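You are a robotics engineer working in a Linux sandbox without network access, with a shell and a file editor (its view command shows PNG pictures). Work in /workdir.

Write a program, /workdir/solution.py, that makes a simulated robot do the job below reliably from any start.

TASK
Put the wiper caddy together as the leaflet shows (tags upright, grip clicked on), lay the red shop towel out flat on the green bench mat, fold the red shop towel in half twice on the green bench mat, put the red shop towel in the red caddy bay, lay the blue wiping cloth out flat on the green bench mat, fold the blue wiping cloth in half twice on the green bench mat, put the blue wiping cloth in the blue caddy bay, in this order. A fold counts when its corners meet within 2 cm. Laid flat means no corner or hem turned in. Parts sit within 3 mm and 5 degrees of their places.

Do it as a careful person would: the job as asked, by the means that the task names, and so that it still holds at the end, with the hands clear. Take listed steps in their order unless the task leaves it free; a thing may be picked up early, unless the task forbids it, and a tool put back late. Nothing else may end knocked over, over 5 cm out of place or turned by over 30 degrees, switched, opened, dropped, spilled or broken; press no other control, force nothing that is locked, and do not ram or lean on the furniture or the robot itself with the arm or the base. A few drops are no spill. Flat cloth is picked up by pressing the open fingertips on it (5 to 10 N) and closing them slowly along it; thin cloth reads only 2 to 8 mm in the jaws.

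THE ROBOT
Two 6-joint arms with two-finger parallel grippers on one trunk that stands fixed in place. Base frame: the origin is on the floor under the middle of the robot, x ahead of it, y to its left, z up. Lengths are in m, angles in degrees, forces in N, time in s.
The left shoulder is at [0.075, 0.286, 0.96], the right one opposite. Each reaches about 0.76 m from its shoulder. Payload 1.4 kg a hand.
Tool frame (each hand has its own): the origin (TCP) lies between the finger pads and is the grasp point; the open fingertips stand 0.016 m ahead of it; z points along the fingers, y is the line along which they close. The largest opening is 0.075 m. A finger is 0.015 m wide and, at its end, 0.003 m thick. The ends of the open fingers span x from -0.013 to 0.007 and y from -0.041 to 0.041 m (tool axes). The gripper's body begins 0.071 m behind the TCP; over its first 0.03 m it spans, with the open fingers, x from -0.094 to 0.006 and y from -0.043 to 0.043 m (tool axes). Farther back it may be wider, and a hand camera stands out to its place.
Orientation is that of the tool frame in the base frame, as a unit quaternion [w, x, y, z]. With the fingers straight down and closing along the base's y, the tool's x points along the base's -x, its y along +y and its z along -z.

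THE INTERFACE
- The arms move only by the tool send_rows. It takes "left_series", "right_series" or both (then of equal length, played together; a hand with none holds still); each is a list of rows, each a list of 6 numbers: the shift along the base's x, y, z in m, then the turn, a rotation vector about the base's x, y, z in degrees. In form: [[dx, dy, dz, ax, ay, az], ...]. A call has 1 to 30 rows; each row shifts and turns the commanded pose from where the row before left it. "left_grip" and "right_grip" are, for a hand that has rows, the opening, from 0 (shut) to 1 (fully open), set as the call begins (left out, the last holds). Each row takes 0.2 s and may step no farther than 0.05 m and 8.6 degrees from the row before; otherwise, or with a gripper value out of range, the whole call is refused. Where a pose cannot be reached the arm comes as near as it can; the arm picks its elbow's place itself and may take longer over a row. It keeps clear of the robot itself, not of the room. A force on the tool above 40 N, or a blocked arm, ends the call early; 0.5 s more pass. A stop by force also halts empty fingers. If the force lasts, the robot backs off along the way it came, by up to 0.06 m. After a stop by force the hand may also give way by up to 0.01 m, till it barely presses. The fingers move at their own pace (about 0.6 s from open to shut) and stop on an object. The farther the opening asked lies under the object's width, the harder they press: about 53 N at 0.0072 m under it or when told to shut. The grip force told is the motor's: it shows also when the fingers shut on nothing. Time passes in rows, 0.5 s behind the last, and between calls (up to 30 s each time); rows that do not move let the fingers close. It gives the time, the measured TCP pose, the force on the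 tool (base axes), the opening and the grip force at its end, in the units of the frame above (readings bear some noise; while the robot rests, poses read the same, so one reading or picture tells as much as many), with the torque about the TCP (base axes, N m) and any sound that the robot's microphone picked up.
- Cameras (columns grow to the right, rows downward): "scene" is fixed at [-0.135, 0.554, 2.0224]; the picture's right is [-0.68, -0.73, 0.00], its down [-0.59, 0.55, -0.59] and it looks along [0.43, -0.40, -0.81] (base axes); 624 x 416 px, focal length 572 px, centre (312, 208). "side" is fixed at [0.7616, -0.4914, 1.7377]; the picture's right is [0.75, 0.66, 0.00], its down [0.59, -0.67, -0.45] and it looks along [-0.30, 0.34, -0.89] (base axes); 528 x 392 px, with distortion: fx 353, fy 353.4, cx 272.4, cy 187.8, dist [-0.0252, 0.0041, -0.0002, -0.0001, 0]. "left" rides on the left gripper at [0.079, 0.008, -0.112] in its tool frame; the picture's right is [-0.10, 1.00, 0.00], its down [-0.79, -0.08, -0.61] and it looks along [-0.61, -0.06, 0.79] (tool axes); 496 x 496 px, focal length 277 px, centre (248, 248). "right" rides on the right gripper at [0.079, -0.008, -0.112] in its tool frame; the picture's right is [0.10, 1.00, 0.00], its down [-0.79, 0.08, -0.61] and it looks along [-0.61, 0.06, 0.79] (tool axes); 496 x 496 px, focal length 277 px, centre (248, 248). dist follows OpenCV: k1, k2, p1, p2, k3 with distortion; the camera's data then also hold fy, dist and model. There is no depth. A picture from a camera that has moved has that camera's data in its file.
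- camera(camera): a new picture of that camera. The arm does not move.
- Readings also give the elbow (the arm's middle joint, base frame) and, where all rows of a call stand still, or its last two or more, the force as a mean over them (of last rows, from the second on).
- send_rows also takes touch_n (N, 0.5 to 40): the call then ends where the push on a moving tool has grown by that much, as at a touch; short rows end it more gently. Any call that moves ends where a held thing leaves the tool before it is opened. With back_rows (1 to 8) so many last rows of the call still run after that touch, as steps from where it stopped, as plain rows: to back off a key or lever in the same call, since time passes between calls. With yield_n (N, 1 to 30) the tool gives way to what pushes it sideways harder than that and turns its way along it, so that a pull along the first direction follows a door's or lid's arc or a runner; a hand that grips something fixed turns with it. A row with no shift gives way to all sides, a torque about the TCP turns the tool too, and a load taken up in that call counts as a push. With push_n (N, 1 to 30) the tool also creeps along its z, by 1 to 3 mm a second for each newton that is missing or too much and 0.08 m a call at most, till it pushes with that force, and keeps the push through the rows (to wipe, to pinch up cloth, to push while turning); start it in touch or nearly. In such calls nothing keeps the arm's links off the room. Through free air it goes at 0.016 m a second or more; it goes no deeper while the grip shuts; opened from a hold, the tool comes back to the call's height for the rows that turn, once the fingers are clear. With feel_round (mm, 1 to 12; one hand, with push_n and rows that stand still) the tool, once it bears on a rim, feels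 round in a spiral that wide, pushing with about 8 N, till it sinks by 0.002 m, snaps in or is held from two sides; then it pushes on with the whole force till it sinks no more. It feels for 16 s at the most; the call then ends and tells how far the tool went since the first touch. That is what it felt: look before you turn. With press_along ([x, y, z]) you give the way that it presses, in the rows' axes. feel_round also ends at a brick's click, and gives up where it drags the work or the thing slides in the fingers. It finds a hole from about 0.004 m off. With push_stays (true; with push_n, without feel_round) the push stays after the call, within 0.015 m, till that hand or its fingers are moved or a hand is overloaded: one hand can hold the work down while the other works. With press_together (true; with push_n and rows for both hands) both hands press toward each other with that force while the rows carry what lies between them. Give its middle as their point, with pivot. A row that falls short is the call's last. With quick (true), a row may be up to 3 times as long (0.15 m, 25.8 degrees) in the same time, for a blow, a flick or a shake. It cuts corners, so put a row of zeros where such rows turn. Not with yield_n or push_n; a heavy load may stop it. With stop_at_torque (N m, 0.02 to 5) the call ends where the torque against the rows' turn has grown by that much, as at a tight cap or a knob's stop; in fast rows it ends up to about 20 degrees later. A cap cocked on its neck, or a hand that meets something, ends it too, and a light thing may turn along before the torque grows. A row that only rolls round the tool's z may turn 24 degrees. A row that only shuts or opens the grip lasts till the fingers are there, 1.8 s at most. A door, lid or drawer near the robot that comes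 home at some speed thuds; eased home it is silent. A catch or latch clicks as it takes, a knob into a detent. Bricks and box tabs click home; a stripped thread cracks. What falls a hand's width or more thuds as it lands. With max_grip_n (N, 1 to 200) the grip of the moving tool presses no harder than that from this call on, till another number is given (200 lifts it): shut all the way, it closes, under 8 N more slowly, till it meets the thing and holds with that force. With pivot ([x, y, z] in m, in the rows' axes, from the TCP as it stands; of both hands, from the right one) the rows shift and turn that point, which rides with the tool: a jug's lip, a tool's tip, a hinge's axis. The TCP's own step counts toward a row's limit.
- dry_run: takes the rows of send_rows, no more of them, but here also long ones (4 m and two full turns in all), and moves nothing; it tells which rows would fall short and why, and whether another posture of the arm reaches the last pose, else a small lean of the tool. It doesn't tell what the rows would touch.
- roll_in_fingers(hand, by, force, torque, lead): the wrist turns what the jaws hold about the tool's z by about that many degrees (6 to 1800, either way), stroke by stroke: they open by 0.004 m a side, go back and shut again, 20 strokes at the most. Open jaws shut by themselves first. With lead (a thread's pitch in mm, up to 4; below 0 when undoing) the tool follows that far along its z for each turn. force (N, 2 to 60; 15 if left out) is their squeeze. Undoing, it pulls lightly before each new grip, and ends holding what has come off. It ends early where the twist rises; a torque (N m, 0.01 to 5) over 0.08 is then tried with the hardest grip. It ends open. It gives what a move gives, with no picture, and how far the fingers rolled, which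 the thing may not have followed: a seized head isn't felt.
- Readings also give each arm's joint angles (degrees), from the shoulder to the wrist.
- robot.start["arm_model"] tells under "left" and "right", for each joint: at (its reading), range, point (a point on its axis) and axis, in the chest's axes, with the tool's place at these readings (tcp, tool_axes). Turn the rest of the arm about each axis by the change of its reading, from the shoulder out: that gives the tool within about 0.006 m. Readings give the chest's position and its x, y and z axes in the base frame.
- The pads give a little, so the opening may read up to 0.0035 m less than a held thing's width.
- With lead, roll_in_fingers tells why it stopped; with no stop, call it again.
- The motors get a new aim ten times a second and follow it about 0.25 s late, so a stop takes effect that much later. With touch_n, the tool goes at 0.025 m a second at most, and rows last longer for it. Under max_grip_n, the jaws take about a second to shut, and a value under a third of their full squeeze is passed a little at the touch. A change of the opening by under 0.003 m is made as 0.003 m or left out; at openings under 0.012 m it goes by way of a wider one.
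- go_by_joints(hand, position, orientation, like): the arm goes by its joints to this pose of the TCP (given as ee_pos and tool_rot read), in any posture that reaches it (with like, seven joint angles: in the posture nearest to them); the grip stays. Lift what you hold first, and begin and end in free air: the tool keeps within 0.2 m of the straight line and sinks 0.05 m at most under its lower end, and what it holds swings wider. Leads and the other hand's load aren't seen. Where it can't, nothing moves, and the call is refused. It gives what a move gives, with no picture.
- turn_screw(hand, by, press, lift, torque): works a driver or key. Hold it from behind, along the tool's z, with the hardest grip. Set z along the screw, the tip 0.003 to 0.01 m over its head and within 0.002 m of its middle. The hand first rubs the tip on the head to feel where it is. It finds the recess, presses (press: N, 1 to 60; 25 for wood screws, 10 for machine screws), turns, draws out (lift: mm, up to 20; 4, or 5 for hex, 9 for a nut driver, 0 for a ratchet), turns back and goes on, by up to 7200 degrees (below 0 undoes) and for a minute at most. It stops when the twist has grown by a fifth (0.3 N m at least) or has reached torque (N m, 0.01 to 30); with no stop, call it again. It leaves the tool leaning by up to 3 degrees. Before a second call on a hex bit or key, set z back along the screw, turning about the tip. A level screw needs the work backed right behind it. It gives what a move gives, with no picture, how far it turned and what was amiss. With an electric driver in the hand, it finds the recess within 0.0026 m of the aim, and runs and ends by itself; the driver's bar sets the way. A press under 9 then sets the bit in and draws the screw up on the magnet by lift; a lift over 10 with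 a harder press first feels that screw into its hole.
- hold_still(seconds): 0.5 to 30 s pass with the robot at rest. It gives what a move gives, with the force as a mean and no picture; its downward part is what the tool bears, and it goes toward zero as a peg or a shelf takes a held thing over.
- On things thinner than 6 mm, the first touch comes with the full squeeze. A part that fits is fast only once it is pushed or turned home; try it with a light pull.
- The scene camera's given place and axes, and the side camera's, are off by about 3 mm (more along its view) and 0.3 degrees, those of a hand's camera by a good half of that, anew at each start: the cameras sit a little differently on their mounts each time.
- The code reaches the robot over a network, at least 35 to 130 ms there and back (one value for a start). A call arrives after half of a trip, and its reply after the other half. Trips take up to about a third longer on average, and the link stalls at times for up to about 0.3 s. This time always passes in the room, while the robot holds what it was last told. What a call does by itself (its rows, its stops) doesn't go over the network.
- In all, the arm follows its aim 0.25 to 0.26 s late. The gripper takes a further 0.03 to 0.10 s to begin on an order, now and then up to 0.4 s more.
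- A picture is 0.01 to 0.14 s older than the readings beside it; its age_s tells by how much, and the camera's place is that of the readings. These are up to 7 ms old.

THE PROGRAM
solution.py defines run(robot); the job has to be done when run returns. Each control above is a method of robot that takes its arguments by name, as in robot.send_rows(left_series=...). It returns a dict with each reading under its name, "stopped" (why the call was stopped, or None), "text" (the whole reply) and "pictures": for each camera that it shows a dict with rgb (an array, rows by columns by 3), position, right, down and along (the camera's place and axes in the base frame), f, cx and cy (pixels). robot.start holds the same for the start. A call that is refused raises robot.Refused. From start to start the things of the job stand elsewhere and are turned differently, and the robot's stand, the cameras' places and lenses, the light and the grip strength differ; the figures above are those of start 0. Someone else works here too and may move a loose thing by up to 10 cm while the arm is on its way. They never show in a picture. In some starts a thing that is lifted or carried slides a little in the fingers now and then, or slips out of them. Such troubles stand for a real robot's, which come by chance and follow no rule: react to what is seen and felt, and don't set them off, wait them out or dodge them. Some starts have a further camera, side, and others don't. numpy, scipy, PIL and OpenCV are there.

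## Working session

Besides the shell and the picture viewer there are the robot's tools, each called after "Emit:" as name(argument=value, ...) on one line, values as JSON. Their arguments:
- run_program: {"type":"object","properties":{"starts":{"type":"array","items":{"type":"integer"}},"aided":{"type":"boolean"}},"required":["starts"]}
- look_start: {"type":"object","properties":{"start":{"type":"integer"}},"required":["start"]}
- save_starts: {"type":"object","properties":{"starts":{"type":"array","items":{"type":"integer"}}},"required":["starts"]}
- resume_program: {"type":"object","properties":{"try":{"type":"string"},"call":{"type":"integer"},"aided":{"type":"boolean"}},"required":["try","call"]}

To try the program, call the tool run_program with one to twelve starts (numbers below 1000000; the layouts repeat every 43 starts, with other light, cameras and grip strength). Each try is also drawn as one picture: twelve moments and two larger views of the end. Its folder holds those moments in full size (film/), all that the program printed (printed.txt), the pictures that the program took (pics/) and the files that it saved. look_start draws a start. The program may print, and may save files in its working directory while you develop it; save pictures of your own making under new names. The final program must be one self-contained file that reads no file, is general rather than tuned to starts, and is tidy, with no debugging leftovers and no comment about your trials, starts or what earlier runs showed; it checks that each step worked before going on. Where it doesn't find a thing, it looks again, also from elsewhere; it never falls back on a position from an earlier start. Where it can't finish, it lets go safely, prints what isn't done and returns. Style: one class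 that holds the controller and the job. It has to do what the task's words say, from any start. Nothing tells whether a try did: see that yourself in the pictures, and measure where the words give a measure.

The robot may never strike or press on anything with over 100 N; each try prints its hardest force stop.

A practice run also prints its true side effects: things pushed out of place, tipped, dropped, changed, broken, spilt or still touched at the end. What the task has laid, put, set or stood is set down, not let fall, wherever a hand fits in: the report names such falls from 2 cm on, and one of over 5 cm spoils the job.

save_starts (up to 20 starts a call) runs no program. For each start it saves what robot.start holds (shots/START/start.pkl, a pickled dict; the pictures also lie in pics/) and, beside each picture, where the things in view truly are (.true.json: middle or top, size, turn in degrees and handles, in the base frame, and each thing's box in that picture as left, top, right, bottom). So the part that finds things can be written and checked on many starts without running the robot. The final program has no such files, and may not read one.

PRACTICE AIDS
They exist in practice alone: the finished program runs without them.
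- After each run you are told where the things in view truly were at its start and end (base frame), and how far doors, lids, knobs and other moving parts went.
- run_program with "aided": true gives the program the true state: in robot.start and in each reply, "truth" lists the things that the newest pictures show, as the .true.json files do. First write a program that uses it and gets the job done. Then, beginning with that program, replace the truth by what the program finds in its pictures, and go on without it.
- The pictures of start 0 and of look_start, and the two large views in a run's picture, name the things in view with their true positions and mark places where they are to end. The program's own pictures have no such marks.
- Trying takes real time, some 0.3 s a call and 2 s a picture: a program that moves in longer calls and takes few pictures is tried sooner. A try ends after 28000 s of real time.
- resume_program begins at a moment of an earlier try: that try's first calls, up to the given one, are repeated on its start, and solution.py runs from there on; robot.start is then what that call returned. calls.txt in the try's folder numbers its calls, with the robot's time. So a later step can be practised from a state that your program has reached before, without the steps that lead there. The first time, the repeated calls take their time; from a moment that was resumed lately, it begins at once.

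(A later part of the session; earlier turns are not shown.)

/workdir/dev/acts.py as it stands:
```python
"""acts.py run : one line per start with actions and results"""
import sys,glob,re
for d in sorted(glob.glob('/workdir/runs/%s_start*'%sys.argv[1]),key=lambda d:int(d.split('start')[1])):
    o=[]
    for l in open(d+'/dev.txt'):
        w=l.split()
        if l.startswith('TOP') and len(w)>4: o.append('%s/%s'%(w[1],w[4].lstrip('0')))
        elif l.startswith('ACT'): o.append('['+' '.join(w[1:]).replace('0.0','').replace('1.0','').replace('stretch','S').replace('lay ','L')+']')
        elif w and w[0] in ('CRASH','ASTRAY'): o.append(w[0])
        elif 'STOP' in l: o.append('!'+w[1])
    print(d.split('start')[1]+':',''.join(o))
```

Emit:
run_program(starts=[86,87,88,89,94,102,103,104,105,107,111,114], aided=true)

```text
start 86: the program ran to its end; ended at 626 s after 350 calls; force stops 0; side effects: none; picture: runs/046_start86/film.png
truly, at the start (base frame, m): divider middle [0.343, -0.488, 0.788], turned -26.0 degrees; red tag middle [0.505, -0.484, 0.781], turned -14.0 degrees; blue tag middle [0.685, -0.456, 0.781], turned 1.0 degrees; carry grip middle [0.725, -0.234, 0.753], turned 82.0 degrees; red shop towel middle [0.385, 0.367, 0.757], its own corners [[0.421, 0.393, 0.741], [0.484, 0.348, 0.751], [0.322, 0.344, 0.741], [0.342, 0.448, 0.748]], 26% lying open; green bench mat top [0.425, 0.0, 0.742], turned -90.0 degrees; red caddy bay top [0.368, -0.305, 0.744], turned -90.0 degrees; blue wiping cloth middle [0.598, 0.36, 0.759], its own corners [[0.52, 0.364, 0.741], [0.518, 0.301, 0.741], [0.587, 0.279, 0.753], [0.63, 0.467, 0.741]], 23% lying open; blue caddy bay top [0.562, -0.305, 0.744], turned -90.0 degrees; divider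 stand middle [0.343, -0.488, 0.753], turned -26.0 degrees; first tag stand middle [0.505, -0.484, 0.753], turned -14.0 degrees; wiper caddy middle [0.465, -0.301, 0.765], turned -90.0 degrees
truly, at the end (base frame, m): divider middle [0.343, -0.488, 0.788], turned -26.0 degrees; red tag middle [0.505, -0.484, 0.781], turned -14.0 degrees; blue tag middle [0.685, -0.456, 0.781], turned 1.0 degrees; carry grip middle [0.725, -0.234, 0.753], turned 82.0 degrees; red shop towel middle [0.461, 0.005, 0.746], its own corners [[0.33, 0.14, 0.743], [0.336, -0.135, 0.754], [0.561, -0.13, 0.749], [0.566, 0.144, 0.746]], 82% lying open; green bench mat top [0.425, 0.0, 0.742], turned -90.0 degrees; red caddy bay top [0.368, -0.305, 0.744], turned -90.0 degrees; blue wiping cloth middle [0.598, 0.36, 0.759], its own corners [[0.52, 0.364, 0.741], [0.518, 0.301, 0.741], [0.587, 0.279, 0.753], [0.63, 0.467, 0.741]], 23% lying open; blue caddy bay top [0.562, -0.305, 0.744], turned -90.0 degrees; divider stand middle [0.343, -0.488, 0.753], turned -26.0 degrees; leaflet middle [0.744, 0.055, 0.873], turned -86.0 degrees; wiper caddy middle [0.465, -0.301, 0.765], turned -90.0 degrees; first tag stand middle [0.505, -0.484, 0.753], turned -14.0 degrees

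start 87: the program ran to its end; ended at 644 s after 371 calls; force stops 1, the hardest at 46 N; side effects: none; picture: runs/046_start87/film.png
truly, at the start (base frame, m): divider middle [0.368, -0.459, 0.788], turned -1.0 degrees; red tag middle [0.524, -0.501, 0.781], turned 30.0 degrees; blue tag middle [0.659, -0.488, 0.781], turned -4.0 degrees; carry grip middle [0.763, -0.277, 0.753], turned 112.0 degrees; red shop towel middle [0.36, 0.344, 0.76], its own corners [[0.394, 0.365, 0.741], [0.454, 0.318, 0.752], [0.294, 0.315, 0.741], [0.316, 0.417, 0.741]], 24% lying open; green bench mat top [0.425, 0.0, 0.742], turned -90.0 degrees; red caddy bay top [0.368, -0.305, 0.744], turned -90.0 degrees; blue wiping cloth middle [0.564, 0.319, 0.759], its own corners [[0.501, 0.311, 0.741], [0.533, 0.231, 0.744], [0.567, 0.224, 0.75], [0.559, 0.442, 0.741]], 22% lying open; blue caddy bay top [0.562, -0.305, 0.744], turned -90.0 degrees; divider stand middle [0.368, -0.459, 0.753], turned -1.0 degrees; first tag stand middle [0.524, -0.501, 0.753], turned 30.0 degrees; wiper caddy middle [0.465, -0.301, 0.765], turned -90.0 degrees
truly, at the end (base frame, m): divider middle [0.368, -0.459, 0.788], turned -1.0 degrees; red tag middle [0.524, -0.501, 0.781], turned 30.0 degrees; blue tag middle [0.659, -0.488, 0.781], turned -4.0 degrees; carry grip middle [0.763, -0.277, 0.753], turned 112.0 degrees; red shop towel middle [0.495, -0.008, 0.747], its own corners [[0.587, -0.125, 0.743], [0.572, 0.133, 0.743], [0.36, 0.116, 0.745], [0.417, -0.146, 0.743]], 74% lying open; green bench mat top [0.425, 0.0, 0.742], turned -90.0 degrees; red caddy bay top [0.368, -0.305, 0.744], turned -90.0 degrees; blue wiping cloth middle [0.559, -0.307, 0.751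], its own corners [[0.492, -0.239, 0.746], [0.499, -0.242, 0.747], [0.499, -0.242, 0.745], [0.497, -0.248, 0.75]], 26% lying open; blue caddy bay top [0.562, -0.305, 0.744], turned -90.0 degrees; divider stand middle [0.368, -0.459, 0.753], turned -1.0 degrees; wiper caddy middle [0.465, -0.301, 0.765], turned -90.0 degrees; first tag stand middle [0.524, -0.501, 0.753], turned 30.0 degrees; leaflet middle [0.773, 0.06, 0.873], turned -104.0 degrees

start 88: the program ran to its end; ended at 657 s after 374 calls; force stops 0; side effects: none; picture: runs/046_start88/film.png
truly, at the start (base frame, m): divider middle [0.369, -0.472, 0.788], turned 8.0 degrees; red tag middle [0.52, -0.451, 0.781], turned -5.0 degrees; blue tag middle [0.63, -0.497, 0.781], turned -30.0 degrees; carry grip middle [0.631, -0.025, 0.753], turned 78.0 degrees; red shop towel middle [0.363, 0.287, 0.758], its own corners [[0.396, 0.308, 0.741], [0.455, 0.256, 0.748], [0.286, 0.293, 0.741], [0.32, 0.357, 0.741]], 25% lying open; green bench mat top [0.425, 0.0, 0.742], turned -90.0 degrees; red caddy bay top [0.368, -0.305, 0.744], turned -90.0 degrees; blue wiping cloth middle [0.584, 0.342, 0.76], its own corners [[0.513, 0.322, 0.741], [0.56, 0.25, 0.741], [0.622, 0.306, 0.78], [0.595, 0.464, 0.741]], 24% lying open; blue caddy bay top [0.562, -0.305, 0.744], turned -90.0 degrees; divider stand middle [0.369, -0.472, 0.753], turned 8.0 degrees; wiper caddy middle [0.465, -0.301, 0.765], turned -90.0 degrees; first tag stand middle [0.52, -0.451, 0.753], turned -5.0 degrees; second tag stand middle [0.63, -0.497, 0.753], turned -30.0 degrees
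truly, at the end (base frame, m): divider middle [0.369, -0.472, 0.788], turned 8.0 degrees; red tag middle [0.52, -0.451, 0.781], turned -5.0 degrees; blue tag middle [0.63, -0.497, 0.781], turned -30.0 degrees; carry grip middle [0.631, -0.025, 0.753], turned 78.0 degrees; red shop towel middle [0.366, -0.297, 0.752], its own corners [[0.316, -0.237, 0.745], [0.334, -0.23, 0.763], [0.301, -0.22, 0.755], [0.312, -0.219, 0.748]], 27% lying open; green bench mat top [0.425, 0.0, 0.742], turned -90.0 degrees; red caddy bay top [0.368, -0.305, 0.744], turned -90.0 degrees; blue wiping cloth middle [0.478, 0.01, 0.746], its own corners [[0.567, -0.121, 0.744], [0.562, 0.146, 0.75], [0.347, 0.14, 0.743], [0.364, -0.122, 0.751]], 73% lying open; blue caddy bay top [0.562, -0.305, 0.744], turned -90.0 degrees; divider stand middle [0.369, -0.472, 0.753], turned 8.0 degrees; wiper caddy middle [0.465, -0.301, 0.765], turned -90.0 degrees; first tag stand middle [0.52, -0.451, 0.753], turned -5.0 degrees; second tag stand middle [0.63, -0.497, 0.753], turned -30.0 degrees

start 89: the program ran to its end; ended at 732 s after 393 calls; force stops 0; side effects: none; picture: runs/046_start89/film.png
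truly, at the start (base frame, m): divider middle [0.36, -0.461, 0.788], turned -4.0 degrees; red tag middle [0.521, -0.457, 0.781], turned -16.0 degrees; blue tag middle [0.749, -0.404, 0.781], turned 30.0 degrees; carry grip middle [0.669, -0.062, 0.753], turned 90.0 degrees; red shop towel middle [0.381, 0.362, 0.757], its own corners [[0.43, 0.372, 0.741], [0.438, 0.295, 0.744], [0.29, 0.392, 0.741], [0.349, 0.449, 0.745]], 25% lying open; green bench mat top [0.425, 0.0, 0.742], turned -90.0 degrees; red caddy bay top [0.368, -0.305, 0.744], turned -90.0 degrees; blue wiping cloth middle [0.616, 0.372, 0.757], its own corners [[0.545, 0.348, 0.741], [0.612, 0.284, 0.742], [0.605, 0.264, 0.768], [0.583, 0.48, 0.741]], 23% lying open; blue caddy bay top [0.562, -0.305, 0.744], turned -90.0 degrees; divider stand middle [0.36, -0.461, 0.753], turned -4.0 degrees; first tag stand middle [0.521, -0.457, 0.753], turned -16.0 degrees; wiper caddy middle [0.465, -0.301, 0.765], turned -90.0 degrees
truly, at the end (base frame, m): divider middle [0.36, -0.461, 0.788], turned -4.0 degrees; red tag middle [0.521, -0.457, 0.781], turned -16.0 degrees; blue tag middle [0.749, -0.404, 0.781], turned 30.0 degrees; carry grip middle [0.669, -0.062, 0.753], turned 90.0 degrees; red shop towel middle [0.381, 0.362, 0.757], its own corners [[0.43, 0.372, 0.741], [0.438, 0.295, 0.744], [0.29, 0.392, 0.741], [0.349, 0.449, 0.745]], 25% lying open; green bench mat top [0.425, 0.0, 0.742], turned -90.0 degrees; red caddy bay top [0.368, -0.305, 0.744], turned -90.0 degrees; blue wiping cloth middle [0.518, 0.007, 0.747], its own corners [[0.476, -0.128, 0.747], [0.483, 0.141, 0.752], [0.436, 0.144, 0.747], [0.442, -0.127, 0.753]], 54% lying open; blue caddy bay top [0.562, -0.305, 0.744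], turned -90.0 degrees; divider stand middle [0.36, -0.461, 0.753], turned -4.0 degrees; wiper caddy middle [0.465, -0.301, 0.765], turned -90.0 degrees; first tag stand middle [0.521, -0.457, 0.753], turned -16.0 degrees; leaflet middle [0.832, -0.051, 0.873], turned -81.0 degrees

start 94: the program ran to its end; ended at 621 s after 367 calls; force stops 0; side effects: none; picture: runs/046_start94/film.png
truly, at the start (base frame, m): divider middle [0.316, -0.516, 0.788], turned 8.0 degrees; red tag middle [0.477, -0.509, 0.781], turned 0.0 degrees; blue tag middle [0.571, -0.541, 0.781], turned 6.0 degrees; carry grip middle [0.58, -0.158, 0.753], turned 60.0 degrees; red shop towel middle [0.347, 0.328, 0.757], its own corners [[0.381, 0.34, 0.742], [0.442, 0.296, 0.762], [0.252, 0.266, 0.741], [0.276, 0.393, 0.742]], 28% lying open; green bench mat top [0.375, -0.05, 0.742], turned -90.0 degrees; red caddy bay top [0.318, -0.355, 0.744], turned -90.0 degrees; blue wiping cloth middle [0.556, 0.261, 0.759], its own corners [[0.481, 0.242, 0.741], [0.541, 0.163, 0.741], [0.58, 0.223, 0.791], [0.52, 0.379, 0.741]], 25% lying open; blue caddy bay top [0.512, -0.355, 0.744], turned -90.0 degrees; wiper caddy middle [0.415, -0.351, 0.765], turned -90.0 degrees; divider stand middle [0.316, -0.516, 0.753], turned 8.0 degrees; first tag stand middle [0.477, -0.509, 0.753], turned 0.0 degrees
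truly, at the end (base frame, m): divider middle [0.316, -0.516, 0.788], turned 8.0 degrees; red tag middle [0.477, -0.509, 0.781], turned 0.0 degrees; blue tag middle [0.571, -0.541, 0.781], turned 6.0 degrees; carry grip middle [0.582, -0.157, 0.753], turned 62.0 degrees; red shop towel middle [0.318, -0.349, 0.748], its own corners [[0.255, -0.279, 0.747], [0.255, -0.279, 0.749], [0.257, -0.287, 0.758], [0.26, -0.284, 0.745]], 26% lying open; green bench mat top [0.375, -0.05, 0.742], turned -90.0 degrees; red caddy bay top [0.318, -0.355, 0.744], turned -90.0 degrees; blue wiping cloth middle [0.472, -0.086, 0.754], its own corners [[0.395, -0.217, 0.745], [0.52, -0.14, 0.75], [0.525, 0.057, 0.752], [0.521, -0.141, 0.743]], 32% lying open; blue caddy bay top [0.512, -0.355, 0.744], turned -90.0 degrees; divider stand middle [0.316, -0.516, 0.753], turned 8.0 degrees; wiper caddy middle [0.415, -0.351, 0.765], turned -90.0 degrees; first tag stand middle [0.477, -0.509, 0.753], turned 0.0 degrees; leaflet middle [0.764, -0.022, 0.873], turned -81.0 degrees; second tag stand middle [0.571, -0.541, 0.753], turned 6.0 degrees

start 102: the program ran to its end; ended at 640 s after 368 calls; force stops 0; side effects: none; picture: runs/046_start102/film.png
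truly, at the start (base frame, m): divider middle [0.347, -0.5, 0.788], turned -6.0 degrees; red tag middle [0.522, -0.461, 0.781], turned -8.0 degrees; blue tag middle [0.747, -0.422, 0.781], turned -24.0 degrees; carry grip middle [0.632, -0.074, 0.753], turned -98.0 degrees; red shop towel middle [0.388, 0.307, 0.761], its own corners [[0.415, 0.32, 0.741], [0.474, 0.269, 0.751], [0.316, 0.315, 0.741], [0.346, 0.376, 0.742]], 25% lying open; red caddy bay top [0.368, -0.305, 0.744], turned -90.0 degrees; blue wiping cloth middle [0.578, 0.328, 0.762], its own corners [[0.511, 0.318, 0.741], [0.573, 0.254, 0.744], [0.602, 0.239, 0.741], [0.564, 0.438, 0.741]], 21% lying open; blue caddy bay top [0.562, -0.305, 0.744], turned -90.0 degrees; divider stand middle [0.347, -0.5, 0.753], turned -6.0 degrees; wiper caddy middle [0.465, -0.301, 0.765], turned -90.0 degrees; first tag stand middle [0.522, -0.461, 0.753], turned -8.0 degrees
truly, at the end (base frame, m): divider middle [0.347, -0.5, 0.788], turned -6.0 degrees; red tag middle [0.522, -0.461, 0.781], turned -8.0 degrees; blue tag middle [0.747, -0.422, 0.781], turned -24.0 degrees; carry grip middle [0.632, -0.074, 0.753], turned -98.0 degrees; red shop towel middle [0.519, 0.007, 0.748], its own corners [[0.442, 0.147, 0.743], [0.495, 0.134, 0.745], [0.473, -0.126, 0.751], [0.436, -0.126, 0.744]], 50% lying open; green bench mat top [0.425, 0.0, 0.742], turned -90.0 degrees; red caddy bay top [0.368, -0.305, 0.744], turned -90.0 degrees; blue wiping cloth middle [0.578, 0.328, 0.762], its own corners [[0.511, 0.318, 0.741], [0.573, 0.254, 0.744], [0.602, 0.239, 0.741], [0.564, 0.438, 0.741]], 21% lying open; blue caddy bay top [0.562, -0.305, 0.744], turned -90.0 degrees; divider stand middle [0.347, -0.5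, 0.753], turned -6.0 degrees; wiper caddy middle [0.465, -0.301, 0.765], turned -90.0 degrees; first tag stand middle [0.522, -0.461, 0.753], turned -8.0 degrees; leaflet middle [0.799, 0.082, 0.873], turned -95.0 degrees

start 103: the program ran to its end; ended at 641 s after 353 calls; force stops 0; side effects: none; picture: runs/046_start103/film.png
truly, at the start (base frame, m): divider middle [0.376, -0.501, 0.788], turned -17.0 degrees; red tag middle [0.531, -0.478, 0.781], turned 6.0 degrees; blue tag middle [0.7, -0.463, 0.781], turned 10.0 degrees; carry grip middle [0.645, -0.106, 0.753], turned -87.0 degrees; red shop towel middle [0.342, 0.254, 0.758], its own corners [[0.38, 0.272, 0.741], [0.436, 0.223, 0.749], [0.245, 0.226, 0.741], [0.275, 0.318, 0.744]], 26% lying open; green bench mat top [0.425, 0.0, 0.742], turned -90.0 degrees; red caddy bay top [0.368, -0.305, 0.744], turned -90.0 degrees; blue wiping cloth middle [0.619, 0.35, 0.759], its own corners [[0.548, 0.334, 0.741], [0.597, 0.254, 0.741], [0.64, 0.32, 0.79], [0.618, 0.489, 0.741]], 27% lying open; blue caddy bay top [0.562, -0.305, 0.744], turned -90.0 degrees; divider stand middle [0.376, -0.501, 0.753], turned -17.0 degrees; wiper caddy middle [0.465, -0.301, 0.765], turned -90.0 degrees; first tag stand middle [0.531, -0.478, 0.753], turned 6.0 degrees
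truly, at the end (base frame, m): divider middle [0.376, -0.501, 0.788], turned -17.0 degrees; red tag middle [0.531, -0.478, 0.781], turned 6.0 degrees; blue tag middle [0.7, -0.463, 0.781], turned 10.0 degrees; carry grip middle [0.645, -0.106, 0.753], turned -87.0 degrees; red shop towel middle [0.359, 0.027, 0.748], its own corners [[0.261, 0.098, 0.743], [0.47, 0.146, 0.759], [0.464, -0.106, 0.746], [0.269, -0.097, 0.744]], 68% lying open; green bench mat top [0.425, 0.0, 0.742], turned -90.0 degrees; red caddy bay top [0.368, -0.305, 0.744], turned -90.0 degrees; blue wiping cloth middle [0.564, -0.294, 0.748], its own corners [[0.502, -0.225, 0.747], [0.5, -0.232, 0.745], [0.505, -0.226, 0.753], [0.501, -0.224, 0.749]], 26% lying open; blue caddy bay top [0.562, -0.305, 0.744], turned -90.0 degrees; wiper caddy middle [0.465, -0.301, 0.765], turned -90.0 degrees

start 104: the program ran to its end; ended at 623 s after 325 calls; force stops 0; side effects: none; picture: runs/046_start104/film.png
truly, at the start (base frame, m): divider middle [0.362, -0.498, 0.788], turned -31.0 degrees; red tag middle [0.521, -0.488, 0.781], turned -33.0 degrees; blue tag middle [0.64, -0.473, 0.781], turned 18.0 degrees; carry grip middle [0.648, -0.059, 0.753], turned -90.0 degrees; red shop towel middle [0.395, 0.256, 0.758], its own corners [[0.43, 0.291, 0.741], [0.494, 0.235, 0.744], [0.296, 0.227, 0.741], [0.336, 0.323, 0.745]], 26% lying open; green bench mat top [0.425, 0.0, 0.742], turned -90.0 degrees; red caddy bay top [0.368, -0.305, 0.744], turned -90.0 degrees; blue wiping cloth middle [0.618, 0.336, 0.76], its own corners [[0.556, 0.306, 0.741], [0.622, 0.258, 0.741], [0.618, 0.234, 0.741], [0.581, 0.462, 0.741]], 27% lying open; blue caddy bay top [0.562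, -0.305, 0.744], turned -90.0 degrees; divider stand middle [0.362, -0.498, 0.753], turned -31.0 degrees; first tag stand middle [0.521, -0.488, 0.753], turned -33.0 degrees; wiper caddy middle [0.465, -0.301, 0.765], turned -90.0 degrees; second tag stand middle [0.64, -0.473, 0.753], turned 18.0 degrees
truly, at the end (base frame, m): divider middle [0.362, -0.498, 0.788], turned -31.0 degrees; red tag middle [0.521, -0.488, 0.781], turned -33.0 degrees; blue tag middle [0.64, -0.473, 0.781], turned 18.0 degrees; carry grip middle [0.648, -0.059, 0.753], turned -90.0 degrees; red shop towel middle [0.421, 0.03, 0.744], its own corners [[0.269, -0.088, 0.749], [0.313, 0.166, 0.741], [0.571, 0.151, 0.743], [0.542, -0.121, 0.743]], 98% lying open; green bench mat top [0.425, 0.0, 0.742], turned -90.0 degrees; red caddy bay top [0.368, -0.305, 0.744], turned -90.0 degrees; blue wiping cloth middle [0.618, 0.336, 0.76], its own corners [[0.556, 0.306, 0.741], [0.622, 0.258, 0.741], [0.618, 0.234, 0.741], [0.581, 0.462, 0.741]], 27% lying open; blue caddy bay top [0.562, -0.305, 0.744], turned -90.0 degrees; divider stand middle [0.362, -0.498, 0.753], turned -31.0 degrees; wiper caddy middle [0.465, -0.301, 0.765], turned -90.0 degrees; first tag stand middle [0.521, -0.488, 0.753], turned -33.0 degrees; leaflet middle [0.806, 0.009, 0.873], turned -99.0 degrees

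start 105: the program ran to its end; ended at 640 s after 368 calls; force stops 0; side effects: none; picture: runs/046_start105/film.png
truly, at the start (base frame, m): divider middle [0.359, -0.495, 0.788], turned -15.0 degrees; red tag middle [0.511, -0.503, 0.781], turned 9.0 degrees; blue tag middle [0.621, -0.5, 0.781], turned -18.0 degrees; carry grip middle [0.723, -0.252, 0.753], turned 149.0 degrees; red shop towel middle [0.368, 0.379, 0.76], its own corners [[0.397, 0.371, 0.741], [0.423, 0.304, 0.751], [0.291, 0.421, 0.741], [0.366, 0.458, 0.741]], 23% lying open; green bench mat top [0.425, 0.0, 0.742], turned -90.0 degrees; red caddy bay top [0.368, -0.305, 0.744], turned -90.0 degrees; blue wiping cloth middle [0.607, 0.29, 0.761], its own corners [[0.536, 0.251, 0.741], [0.594, 0.199, 0.741], [0.589, 0.2, 0.749], [0.591, 0.415, 0.741]], 25% lying open; blue caddy bay top [0.562, -0.305, 0.744], turned -90.0 degrees; divider stand middle [0.359, -0.495, 0.753], turned -15.0 degrees; first tag stand middle [0.511, -0.503, 0.753], turned 9.0 degrees; wiper caddy middle [0.465, -0.301, 0.765], turned -90.0 degrees; second tag stand middle [0.621, -0.5, 0.753], turned -18.0 degrees; leaflet middle [0.753, 0.069, 0.873], turned -98.0 degrees
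truly, at the end (base frame, m): divider middle [0.359, -0.495, 0.788], turned -15.0 degrees; red tag middle [0.511, -0.503, 0.781], turned 9.0 degrees; blue tag middle [0.621, -0.5, 0.781], turned -18.0 degrees; carry grip middle [0.723, -0.252, 0.753], turned 149.0 degrees; red shop towel middle [0.438, 0.05, 0.755], its own corners [[0.468, -0.101, 0.743], [0.441, -0.009, 0.743], [0.405, 0.131, 0.751], [0.472, 0.022, 0.76]], 32% lying open; green bench mat top [0.425, 0.0, 0.742], turned -90.0 degrees; red caddy bay top [0.368, -0.305, 0.744], turned -90.0 degrees; blue wiping cloth middle [0.559, -0.291, 0.75], its own corners [[0.501, -0.221, 0.748], [0.503, -0.22, 0.746], [0.505, -0.226, 0.745], [0.501, -0.226, 0.751]], 25% lying open; blue caddy bay top [0.562, -0.305, 0.744], turned -90.0 degrees; wiper caddy middle [0.465, -0.301, 0.765], turned -90.0 degrees

start 107: the program ran to its end; ended at 633 s after 347 calls; force stops 0; side effects: none; picture: runs/046_start107/film.png
truly, at the start (base frame, m): divider middle [0.361, -0.483, 0.788], turned 2.0 degrees; red tag middle [0.528, -0.46, 0.781], turned 3.0 degrees; blue tag middle [0.497, -0.539, 0.781], turned 24.0 degrees; carry grip middle [0.667, -0.129, 0.753], turned 82.0 degrees; red shop towel middle [0.335, 0.342, 0.76], its own corners [[0.377, 0.363, 0.741], [0.421, 0.295, 0.749], [0.246, 0.35, 0.741], [0.299, 0.415, 0.741]], 29% lying open; green bench mat top [0.425, 0.0, 0.742], turned -90.0 degrees; red caddy bay top [0.368, -0.305, 0.744], turned -90.0 degrees; blue wiping cloth middle [0.563, 0.36, 0.765], its own corners [[0.504, 0.358, 0.741], [0.537, 0.272, 0.748], [0.594, 0.306, 0.741], [0.555, 0.475, 0.741]], 19% lying open; blue caddy bay top [0.562, -0.305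, 0.744], turned -90.0 degrees; divider stand middle [0.361, -0.483, 0.753], turned 2.0 degrees; second tag stand middle [0.497, -0.539, 0.753], turned 24.0 degrees; first tag stand middle [0.528, -0.46, 0.753], turned 3.0 degrees; wiper caddy middle [0.465, -0.301, 0.765], turned -90.0 degrees; return spring middle [0.435, -0.853, 0.746], turned -90.0 degrees
truly, at the end (base frame, m): divider middle [0.361, -0.483, 0.788], turned 2.0 degrees; red tag middle [0.528, -0.46, 0.781], turned 3.0 degrees; blue tag middle [0.497, -0.539, 0.781], turned 24.0 degrees; carry grip middle [0.667, -0.129, 0.753], turned 82.0 degrees; red shop towel middle [0.381, 0.009, 0.747], its own corners [[0.505, -0.126, 0.745], [0.29, -0.129, 0.743], [0.284, 0.146, 0.743], [0.488, 0.141, 0.756]], 80% lying open; green bench mat top [0.425, 0.0, 0.742], turned -90.0 degrees; red caddy bay top [0.368, -0.305, 0.744], turned -90.0 degrees; blue wiping cloth middle [0.557, -0.292, 0.749], its own corners [[0.489, -0.223, 0.746], [0.495, -0.224, 0.745], [0.493, -0.229, 0.745], [0.504, -0.223, 0.751]], 26% lying open; blue caddy bay top [0.562, -0.305, 0.744], turned -90.0 degrees; wiper caddy middle [0.465, -0.301, 0.765], turned -90.0 degrees

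start 111: the program ran to its end; ended at 623 s after 361 calls; force stops 0; side effects: none; picture: runs/046_start111/film.png
truly, at the start (base frame, m): divider middle [0.299, -0.62, 0.788], turned -2.0 degrees; red tag middle [0.466, -0.648, 0.781], turned 16.0 degrees; blue tag middle [0.569, -0.656, 0.781], turned -9.0 degrees; carry grip middle [0.683, -0.477, 0.753], turned -32.0 degrees; red shop towel middle [0.307, 0.226, 0.758], its own corners [[0.351, 0.25, 0.741], [0.395, 0.189, 0.747], [0.206, 0.239, 0.741], [0.276, 0.302, 0.743]], 25% lying open; green bench mat top [0.375, -0.15, 0.742], turned -90.0 degrees; red caddy bay top [0.318, -0.455, 0.744], turned -90.0 degrees; blue wiping cloth middle [0.528, 0.186, 0.758], its own corners [[0.465, 0.168, 0.741], [0.54, 0.091, 0.742], [0.527, 0.085, 0.759], [0.496, 0.288, 0.741]], 23% lying open; blue caddy bay top [0.512, -0.455, 0.744], turned -90.0 degrees; wiper caddy middle [0.415, -0.451, 0.765], turned -90.0 degrees; divider stand middle [0.299, -0.62, 0.753], turned -2.0 degrees
truly, at the end (base frame, m): divider middle [0.299, -0.62, 0.788], turned -2.0 degrees; red tag middle [0.466, -0.648, 0.781], turned 16.0 degrees; blue tag middle [0.569, -0.656, 0.781], turned -9.0 degrees; carry grip middle [0.683, -0.477, 0.753], turned -32.0 degrees; red shop towel middle [0.307, 0.226, 0.758], its own corners [[0.351, 0.25, 0.741], [0.395, 0.189, 0.747], [0.206, 0.239, 0.741], [0.276, 0.302, 0.743]], 25% lying open; green bench mat top [0.375, -0.15, 0.742], turned -90.0 degrees; red caddy bay top [0.318, -0.455, 0.744], turned -90.0 degrees; blue wiping cloth middle [0.386, -0.142, 0.744], its own corners [[0.523, -0.005, 0.748], [0.524, -0.281, 0.747], [0.25, -0.28, 0.744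], [0.253, -0.008, 0.756]], 100% lying open; blue caddy bay top [0.512, -0.455, 0.744], turned -90.0 degrees; wiper caddy middle [0.415, -0.451, 0.765], turned -90.0 degrees; divider stand middle [0.299, -0.62, 0.753], turned -2.0 degrees; first tag stand middle [0.466, -0.648, 0.753], turned 16.0 degrees; leaflet middle [0.774, -0.204, 0.873], turned -97.0 degrees

start 114: the program ran to its end; ended at 675 s after 377 calls; force stops 0; side effects: none; picture: runs/046_start114/film.png
truly, at the start (base frame, m): divider middle [0.354, -0.472, 0.788], turned 20.0 degrees; red tag middle [0.53, -0.485, 0.781], turned 10.0 degrees; blue tag middle [0.641, -0.478, 0.781], turned 5.0 degrees; carry grip middle [0.646, -0.051, 0.753], turned 96.0 degrees; red shop towel middle [0.33, 0.334, 0.755], its own corners [[0.39, 0.343, 0.741], [0.423, 0.262, 0.75], [0.245, 0.337, 0.741], [0.293, 0.409, 0.741]], 33% lying open; green bench mat top [0.425, 0.0, 0.742], turned -90.0 degrees; red caddy bay top [0.368, -0.305, 0.744], turned -90.0 degrees; blue wiping cloth middle [0.542, 0.362, 0.757], its own corners [[0.471, 0.375, 0.741], [0.509, 0.274, 0.741], [0.483, 0.285, 0.785], [0.562, 0.489, 0.741]], 28% lying open; blue caddy bay top [0.562, -0.305, 0.744], turned -90.0 degrees; divider stand middle [0.354, -0.472, 0.753], turned 20.0 degrees; wiper caddy middle [0.465, -0.301, 0.765], turned -90.0 degrees; first tag stand middle [0.53, -0.485, 0.753], turned 10.0 degrees; second tag stand middle [0.641, -0.478, 0.753], turned 5.0 degrees
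truly, at the end (base frame, m): divider middle [0.354, -0.472, 0.788], turned 20.0 degrees; red tag middle [0.53, -0.485, 0.781], turned 10.0 degrees; blue tag middle [0.641, -0.478, 0.781], turned 5.0 degrees; carry grip middle [0.646, -0.051, 0.753], turned 96.0 degrees; red shop towel middle [0.52, 0.004, 0.747], its own corners [[0.446, 0.144, 0.749], [0.451, -0.132, 0.753], [0.5, -0.126, 0.757], [0.467, 0.125, 0.747]], 46% lying open; green bench mat top [0.425, 0.0, 0.742], turned -90.0 degrees; red caddy bay top [0.368, -0.305, 0.744], turned -90.0 degrees; blue wiping cloth middle [0.542, 0.362, 0.757], its own corners [[0.471, 0.375, 0.741], [0.509, 0.274, 0.741], [0.483, 0.285, 0.785], [0.562, 0.489, 0.741]], 28% lying open; blue caddy bay top [0.562, -0.305, 0.744], turned -90.0 degrees; wiper caddy middle [0.465, -0.301, 0.765], turned -90.0 degrees
```

```bash
cd /workdir; ls; wc -l src/*.py; python3 dev/acts.py 046
```

```text
__pycache__
bak
build.sh
dev
exp
pics
runs
shots
solution.py
src
start0
tools
v
   539 src/10_head.py
   104 src/15_parts.py
   407 src/20_core.py
   246 src/30_assembly.py
   144 src/40_cloth.py
   353 src/50_fold.py
  1793 total
86: [red]30/.2642/.32[L1 45]60/.33[L-1 3]77/.56[L1 45]101/.7[L-1 3]115/.83[S 1 2]122/.95[S -1 4]130/.93[L1 3]145/.84[S -1 4]155/1.0[fold1]167/.49[fold2]202/.44[L1 45]217/.42[L-1 45]231/.45[L1 45]250/.44[L-1 3]265/.53[L1 3]281/.81[S -1 4]291/.99[fold1]!pinch303/.86[L-1 45]316/.77[S 1 2]325/.84[S -1 4]335/.97[L1 3]350/.82
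87: [blue]ASTRAY32/.2244/.37[L1 45]61/.74[L-1 3]73/.8[L1 45]87/.75[S -1 2]97/.96[L-1 3]110/.84[S 1 4]ASTRAY120/.97[S -1 4]128/.98[L-1 3]141/.85[S 1 2]148/.99[S -1 2]155/.99[fold1]!follow167/.5[fold2]197/.25[stow][red]221/.24233/.28[L1 3]ASTRAY253/.54[L-1 45]266/.84[S 1 4]ASTRAYASTRAY279/1.0[S -1 2]!survey289/1.0[L1 45]304/.78[S -1 4]312/.95[S 1 4]319/.91[L-1 3]332/.8[S 1 4]340/.9[S -1 2]348/.91[L1 3]371/.74
88: [red]28/.2542/.32[L-1 3]59/.53[L1 3]74/.78[L1 3]88/.74[S -1 4]98/.92[L-1 45]115/.79[S 1 4]124/.91[S -1 2]134/.95[L1 3]149/.76[L-1 45]163/.79[S 1 2]173/.88[S -1 2]183/.99[L1 45]198/.75[S -1 4]208/.92[S 1 2]217/.96[fold1]229/.53[fold2]259/.27[stow][blue]285/.24297/.27[L-1 3]311/.42[L1 45]326/.61[L-1 3]339/.74[S 1 4]347/.86[S -1 4]355/.88[L1 3]374/.73
89: [blue]30/.2342/.26[L-1 3]55/.29[L-1 3]68/.46[L1 3]83/.69[L-1 45]95/.72[L1 45]111/.68[L-1 3]125/.75[L1 45]141/.66[L-1 3]155/.78[L1 45]171/.68[L-1 3]185/.74[L1 3]201/.73[L-1 3]216/.9[S 1 2]226/.98[S -1 4]236/.94[L1 3]251/.84[S -1 2]261/.95[S 1 4]270/.95[L-1 45]284/.78[S 1 2]293/.9[S -1 2]302/.9[L1 3]317/.84[S -1 4]327/1.0[fold1]339/.52[fold2]378/.5[L1 45]393/.54
94: [red]30/.2842/.28[L-1 3]57/.4[L1 45]72/.79[L-1 3]85/.85[S 1 2]94/.98[S -1 4]104/1.0[fold1]116/.51[fold2]153/.49[L1 45]168/.52[L-1 45]182/.45[L1 3]201/.54[L-1 3]213/.73[S 1 2]222/.97[S -1 4]232/1.0[fold1]244/.5[fold2]274/.26[stow][blue]300/.25312/.29[L1 45]327/.39[L-1 45]344/.44[L1 45]367/.32
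102: [red]28/.2540/.25[L1 3]58/.53[L1 3]74/.54[L-1 45]89/.68[S 1 4]99/.85[L1 45]115/.77[S -1 4]125/.99[fold1]137/.51[fold2]172/.46[L1 45]187/.49[L-1 45]201/.36[L1 45]215/.43[L1 3]229/.46[L-1 3]242/.59[L1 45]256/.41[L-1 45]268/.66[L1 3]285/.8[S -1 4]295/1.0[S 1 4]304/.99[fold1]316/.5[fold2]353/.49[L1 3]368/.5
103: [blue]30/.2742/.36[L-1 3]55/.41[L1 3]71/.85[S -1 4]81/.95[L-1 45]98/.79[S 1 2]106/.91[S -1 2]114/.93[L1 3]129/.84[S -1 4]139/1.0[fold1]151/.51[fold2]181/.27[stow][red]205/.27217/.27[L-1 3]230/.49[L1 3]245/.5[L-1 3]257/.58[L-1 3]!pinch282/.27[L-1 3]!follow299/.29[L1 45]315/.66[L-1 3]327/.68[L1 45]341/.67[L-1 3]353/.68
104: [red]28/.2640/.2[L-1 3]55/.36[L1 3]70/.44[L1 3]86/.49[L-1 3]102/.57[L1 45]117/.55[L-1 45]130/.66[L1 3]147/.72[L1 3]162/.82[S -1 4]172/.96[S 1 4]182/.98[L-1 45]195/.82[S 1 4]204/.98[fold1]216/.51[fold2]250/.48[L1 3]265/.49[L-1 3]278/.55[L1 45]294/.6[L-1 3]306/.78[S 1 4]315/.97[S -1 4]325/.98
105: [blue]ASTRAY32/.25ASTRAY48/.35[L-1 45]66/.34[L-1 45]78/.52[L1 45]92/.58[L-1 45]107/.81[S 1 2]ASTRAY119/.99[S -1 2]ASTRAY131/1.0[L1 45]!lay_out146/.8[S -1 4]154/.93[S 1 4]163/.95[L-1 3]!lay_out176/.86[S 1 4]184/.94[S -1 4]191/.96[L1 45]!lay_out206/.77[S -1 2]214/.79[S 1 2]223/.91[L-1 3]236/.85[S 1 2]245/.94[S -1 2]255/.95[L1 45]270/.76[S -1 4]280/.97[S 1 4]289/.99[fold1]305/.5[fold2]332/.25[stow][red]356/.23368/.32
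107: [blue]30/.1942/.27[L1 45]55/.35[L-1 3]68/.35[L1 3]83/.59[L-1 3]103/.64[L1 45]!lay_out118/.75[L-1 45]131/.8[S 1 2]138/.98[fold1]150/.5[fold2]179/.26[stow][red]205/.29217/.33[L1 45]232/.47[L-1 45]247/.45[L-1 3]260/.51[L1 3]274/.82[L-1 45]292/.8[S 1 4]299/.94[S -1 2]306/.97[L1 3]!lay_out319/.8[S -1 2]327/.94[S 1 4]334/.94[L-1 45]347/.8
111: [blue]ASTRAY32/.2344/.31[L-1 3]61/.46[L1 3]75/.65[L-1 45]89/.7[L1 3]105/.72[S -1 2]113/.86[S 1 4]120/.95[L-1 45]133/.8[S 1 4]142/.98[fold1]154/.5[fold2]193/.48[L1 45]207/.4[L1 3]221/.44[L-1 45]236/.44[L1 45]255/.73[S -1 4]262/.93[S 1 2]269/.96[L-1 45]282/.82[S 1 2]291/.99[S -1 4]298/.95[L1 3]313/.82[S -1 4]321/.98[S 1 2]329/.95[L-1 3]342/.88[S 1 2]351/1.0[S -1 2]361/1.0
114: [red]32/.3344/.21[L1 3]59/.49[L-1 45]71/.48[L1 3]90/.69[L-1 3]102/.7[L1 3]116/.75[L-1 3]129/.8[L1 3]142/.83[S -1 4]150/.98[S 1 2]160/.99[fold1]172/.51[fold2]207/.47[L1 3]ASTRAY224/.52[L-1 3]237/.85[S 1 2]244/.87[S -1 2]252/.9[L1 3]ASTRAY273/.71[S -1 4]281/.85[S 1 2]289/.87[L-1 45]306/.79[S 1 4]313/.99[fold1]329/.5[fold2]364/.45[L1 45]377/.46
```

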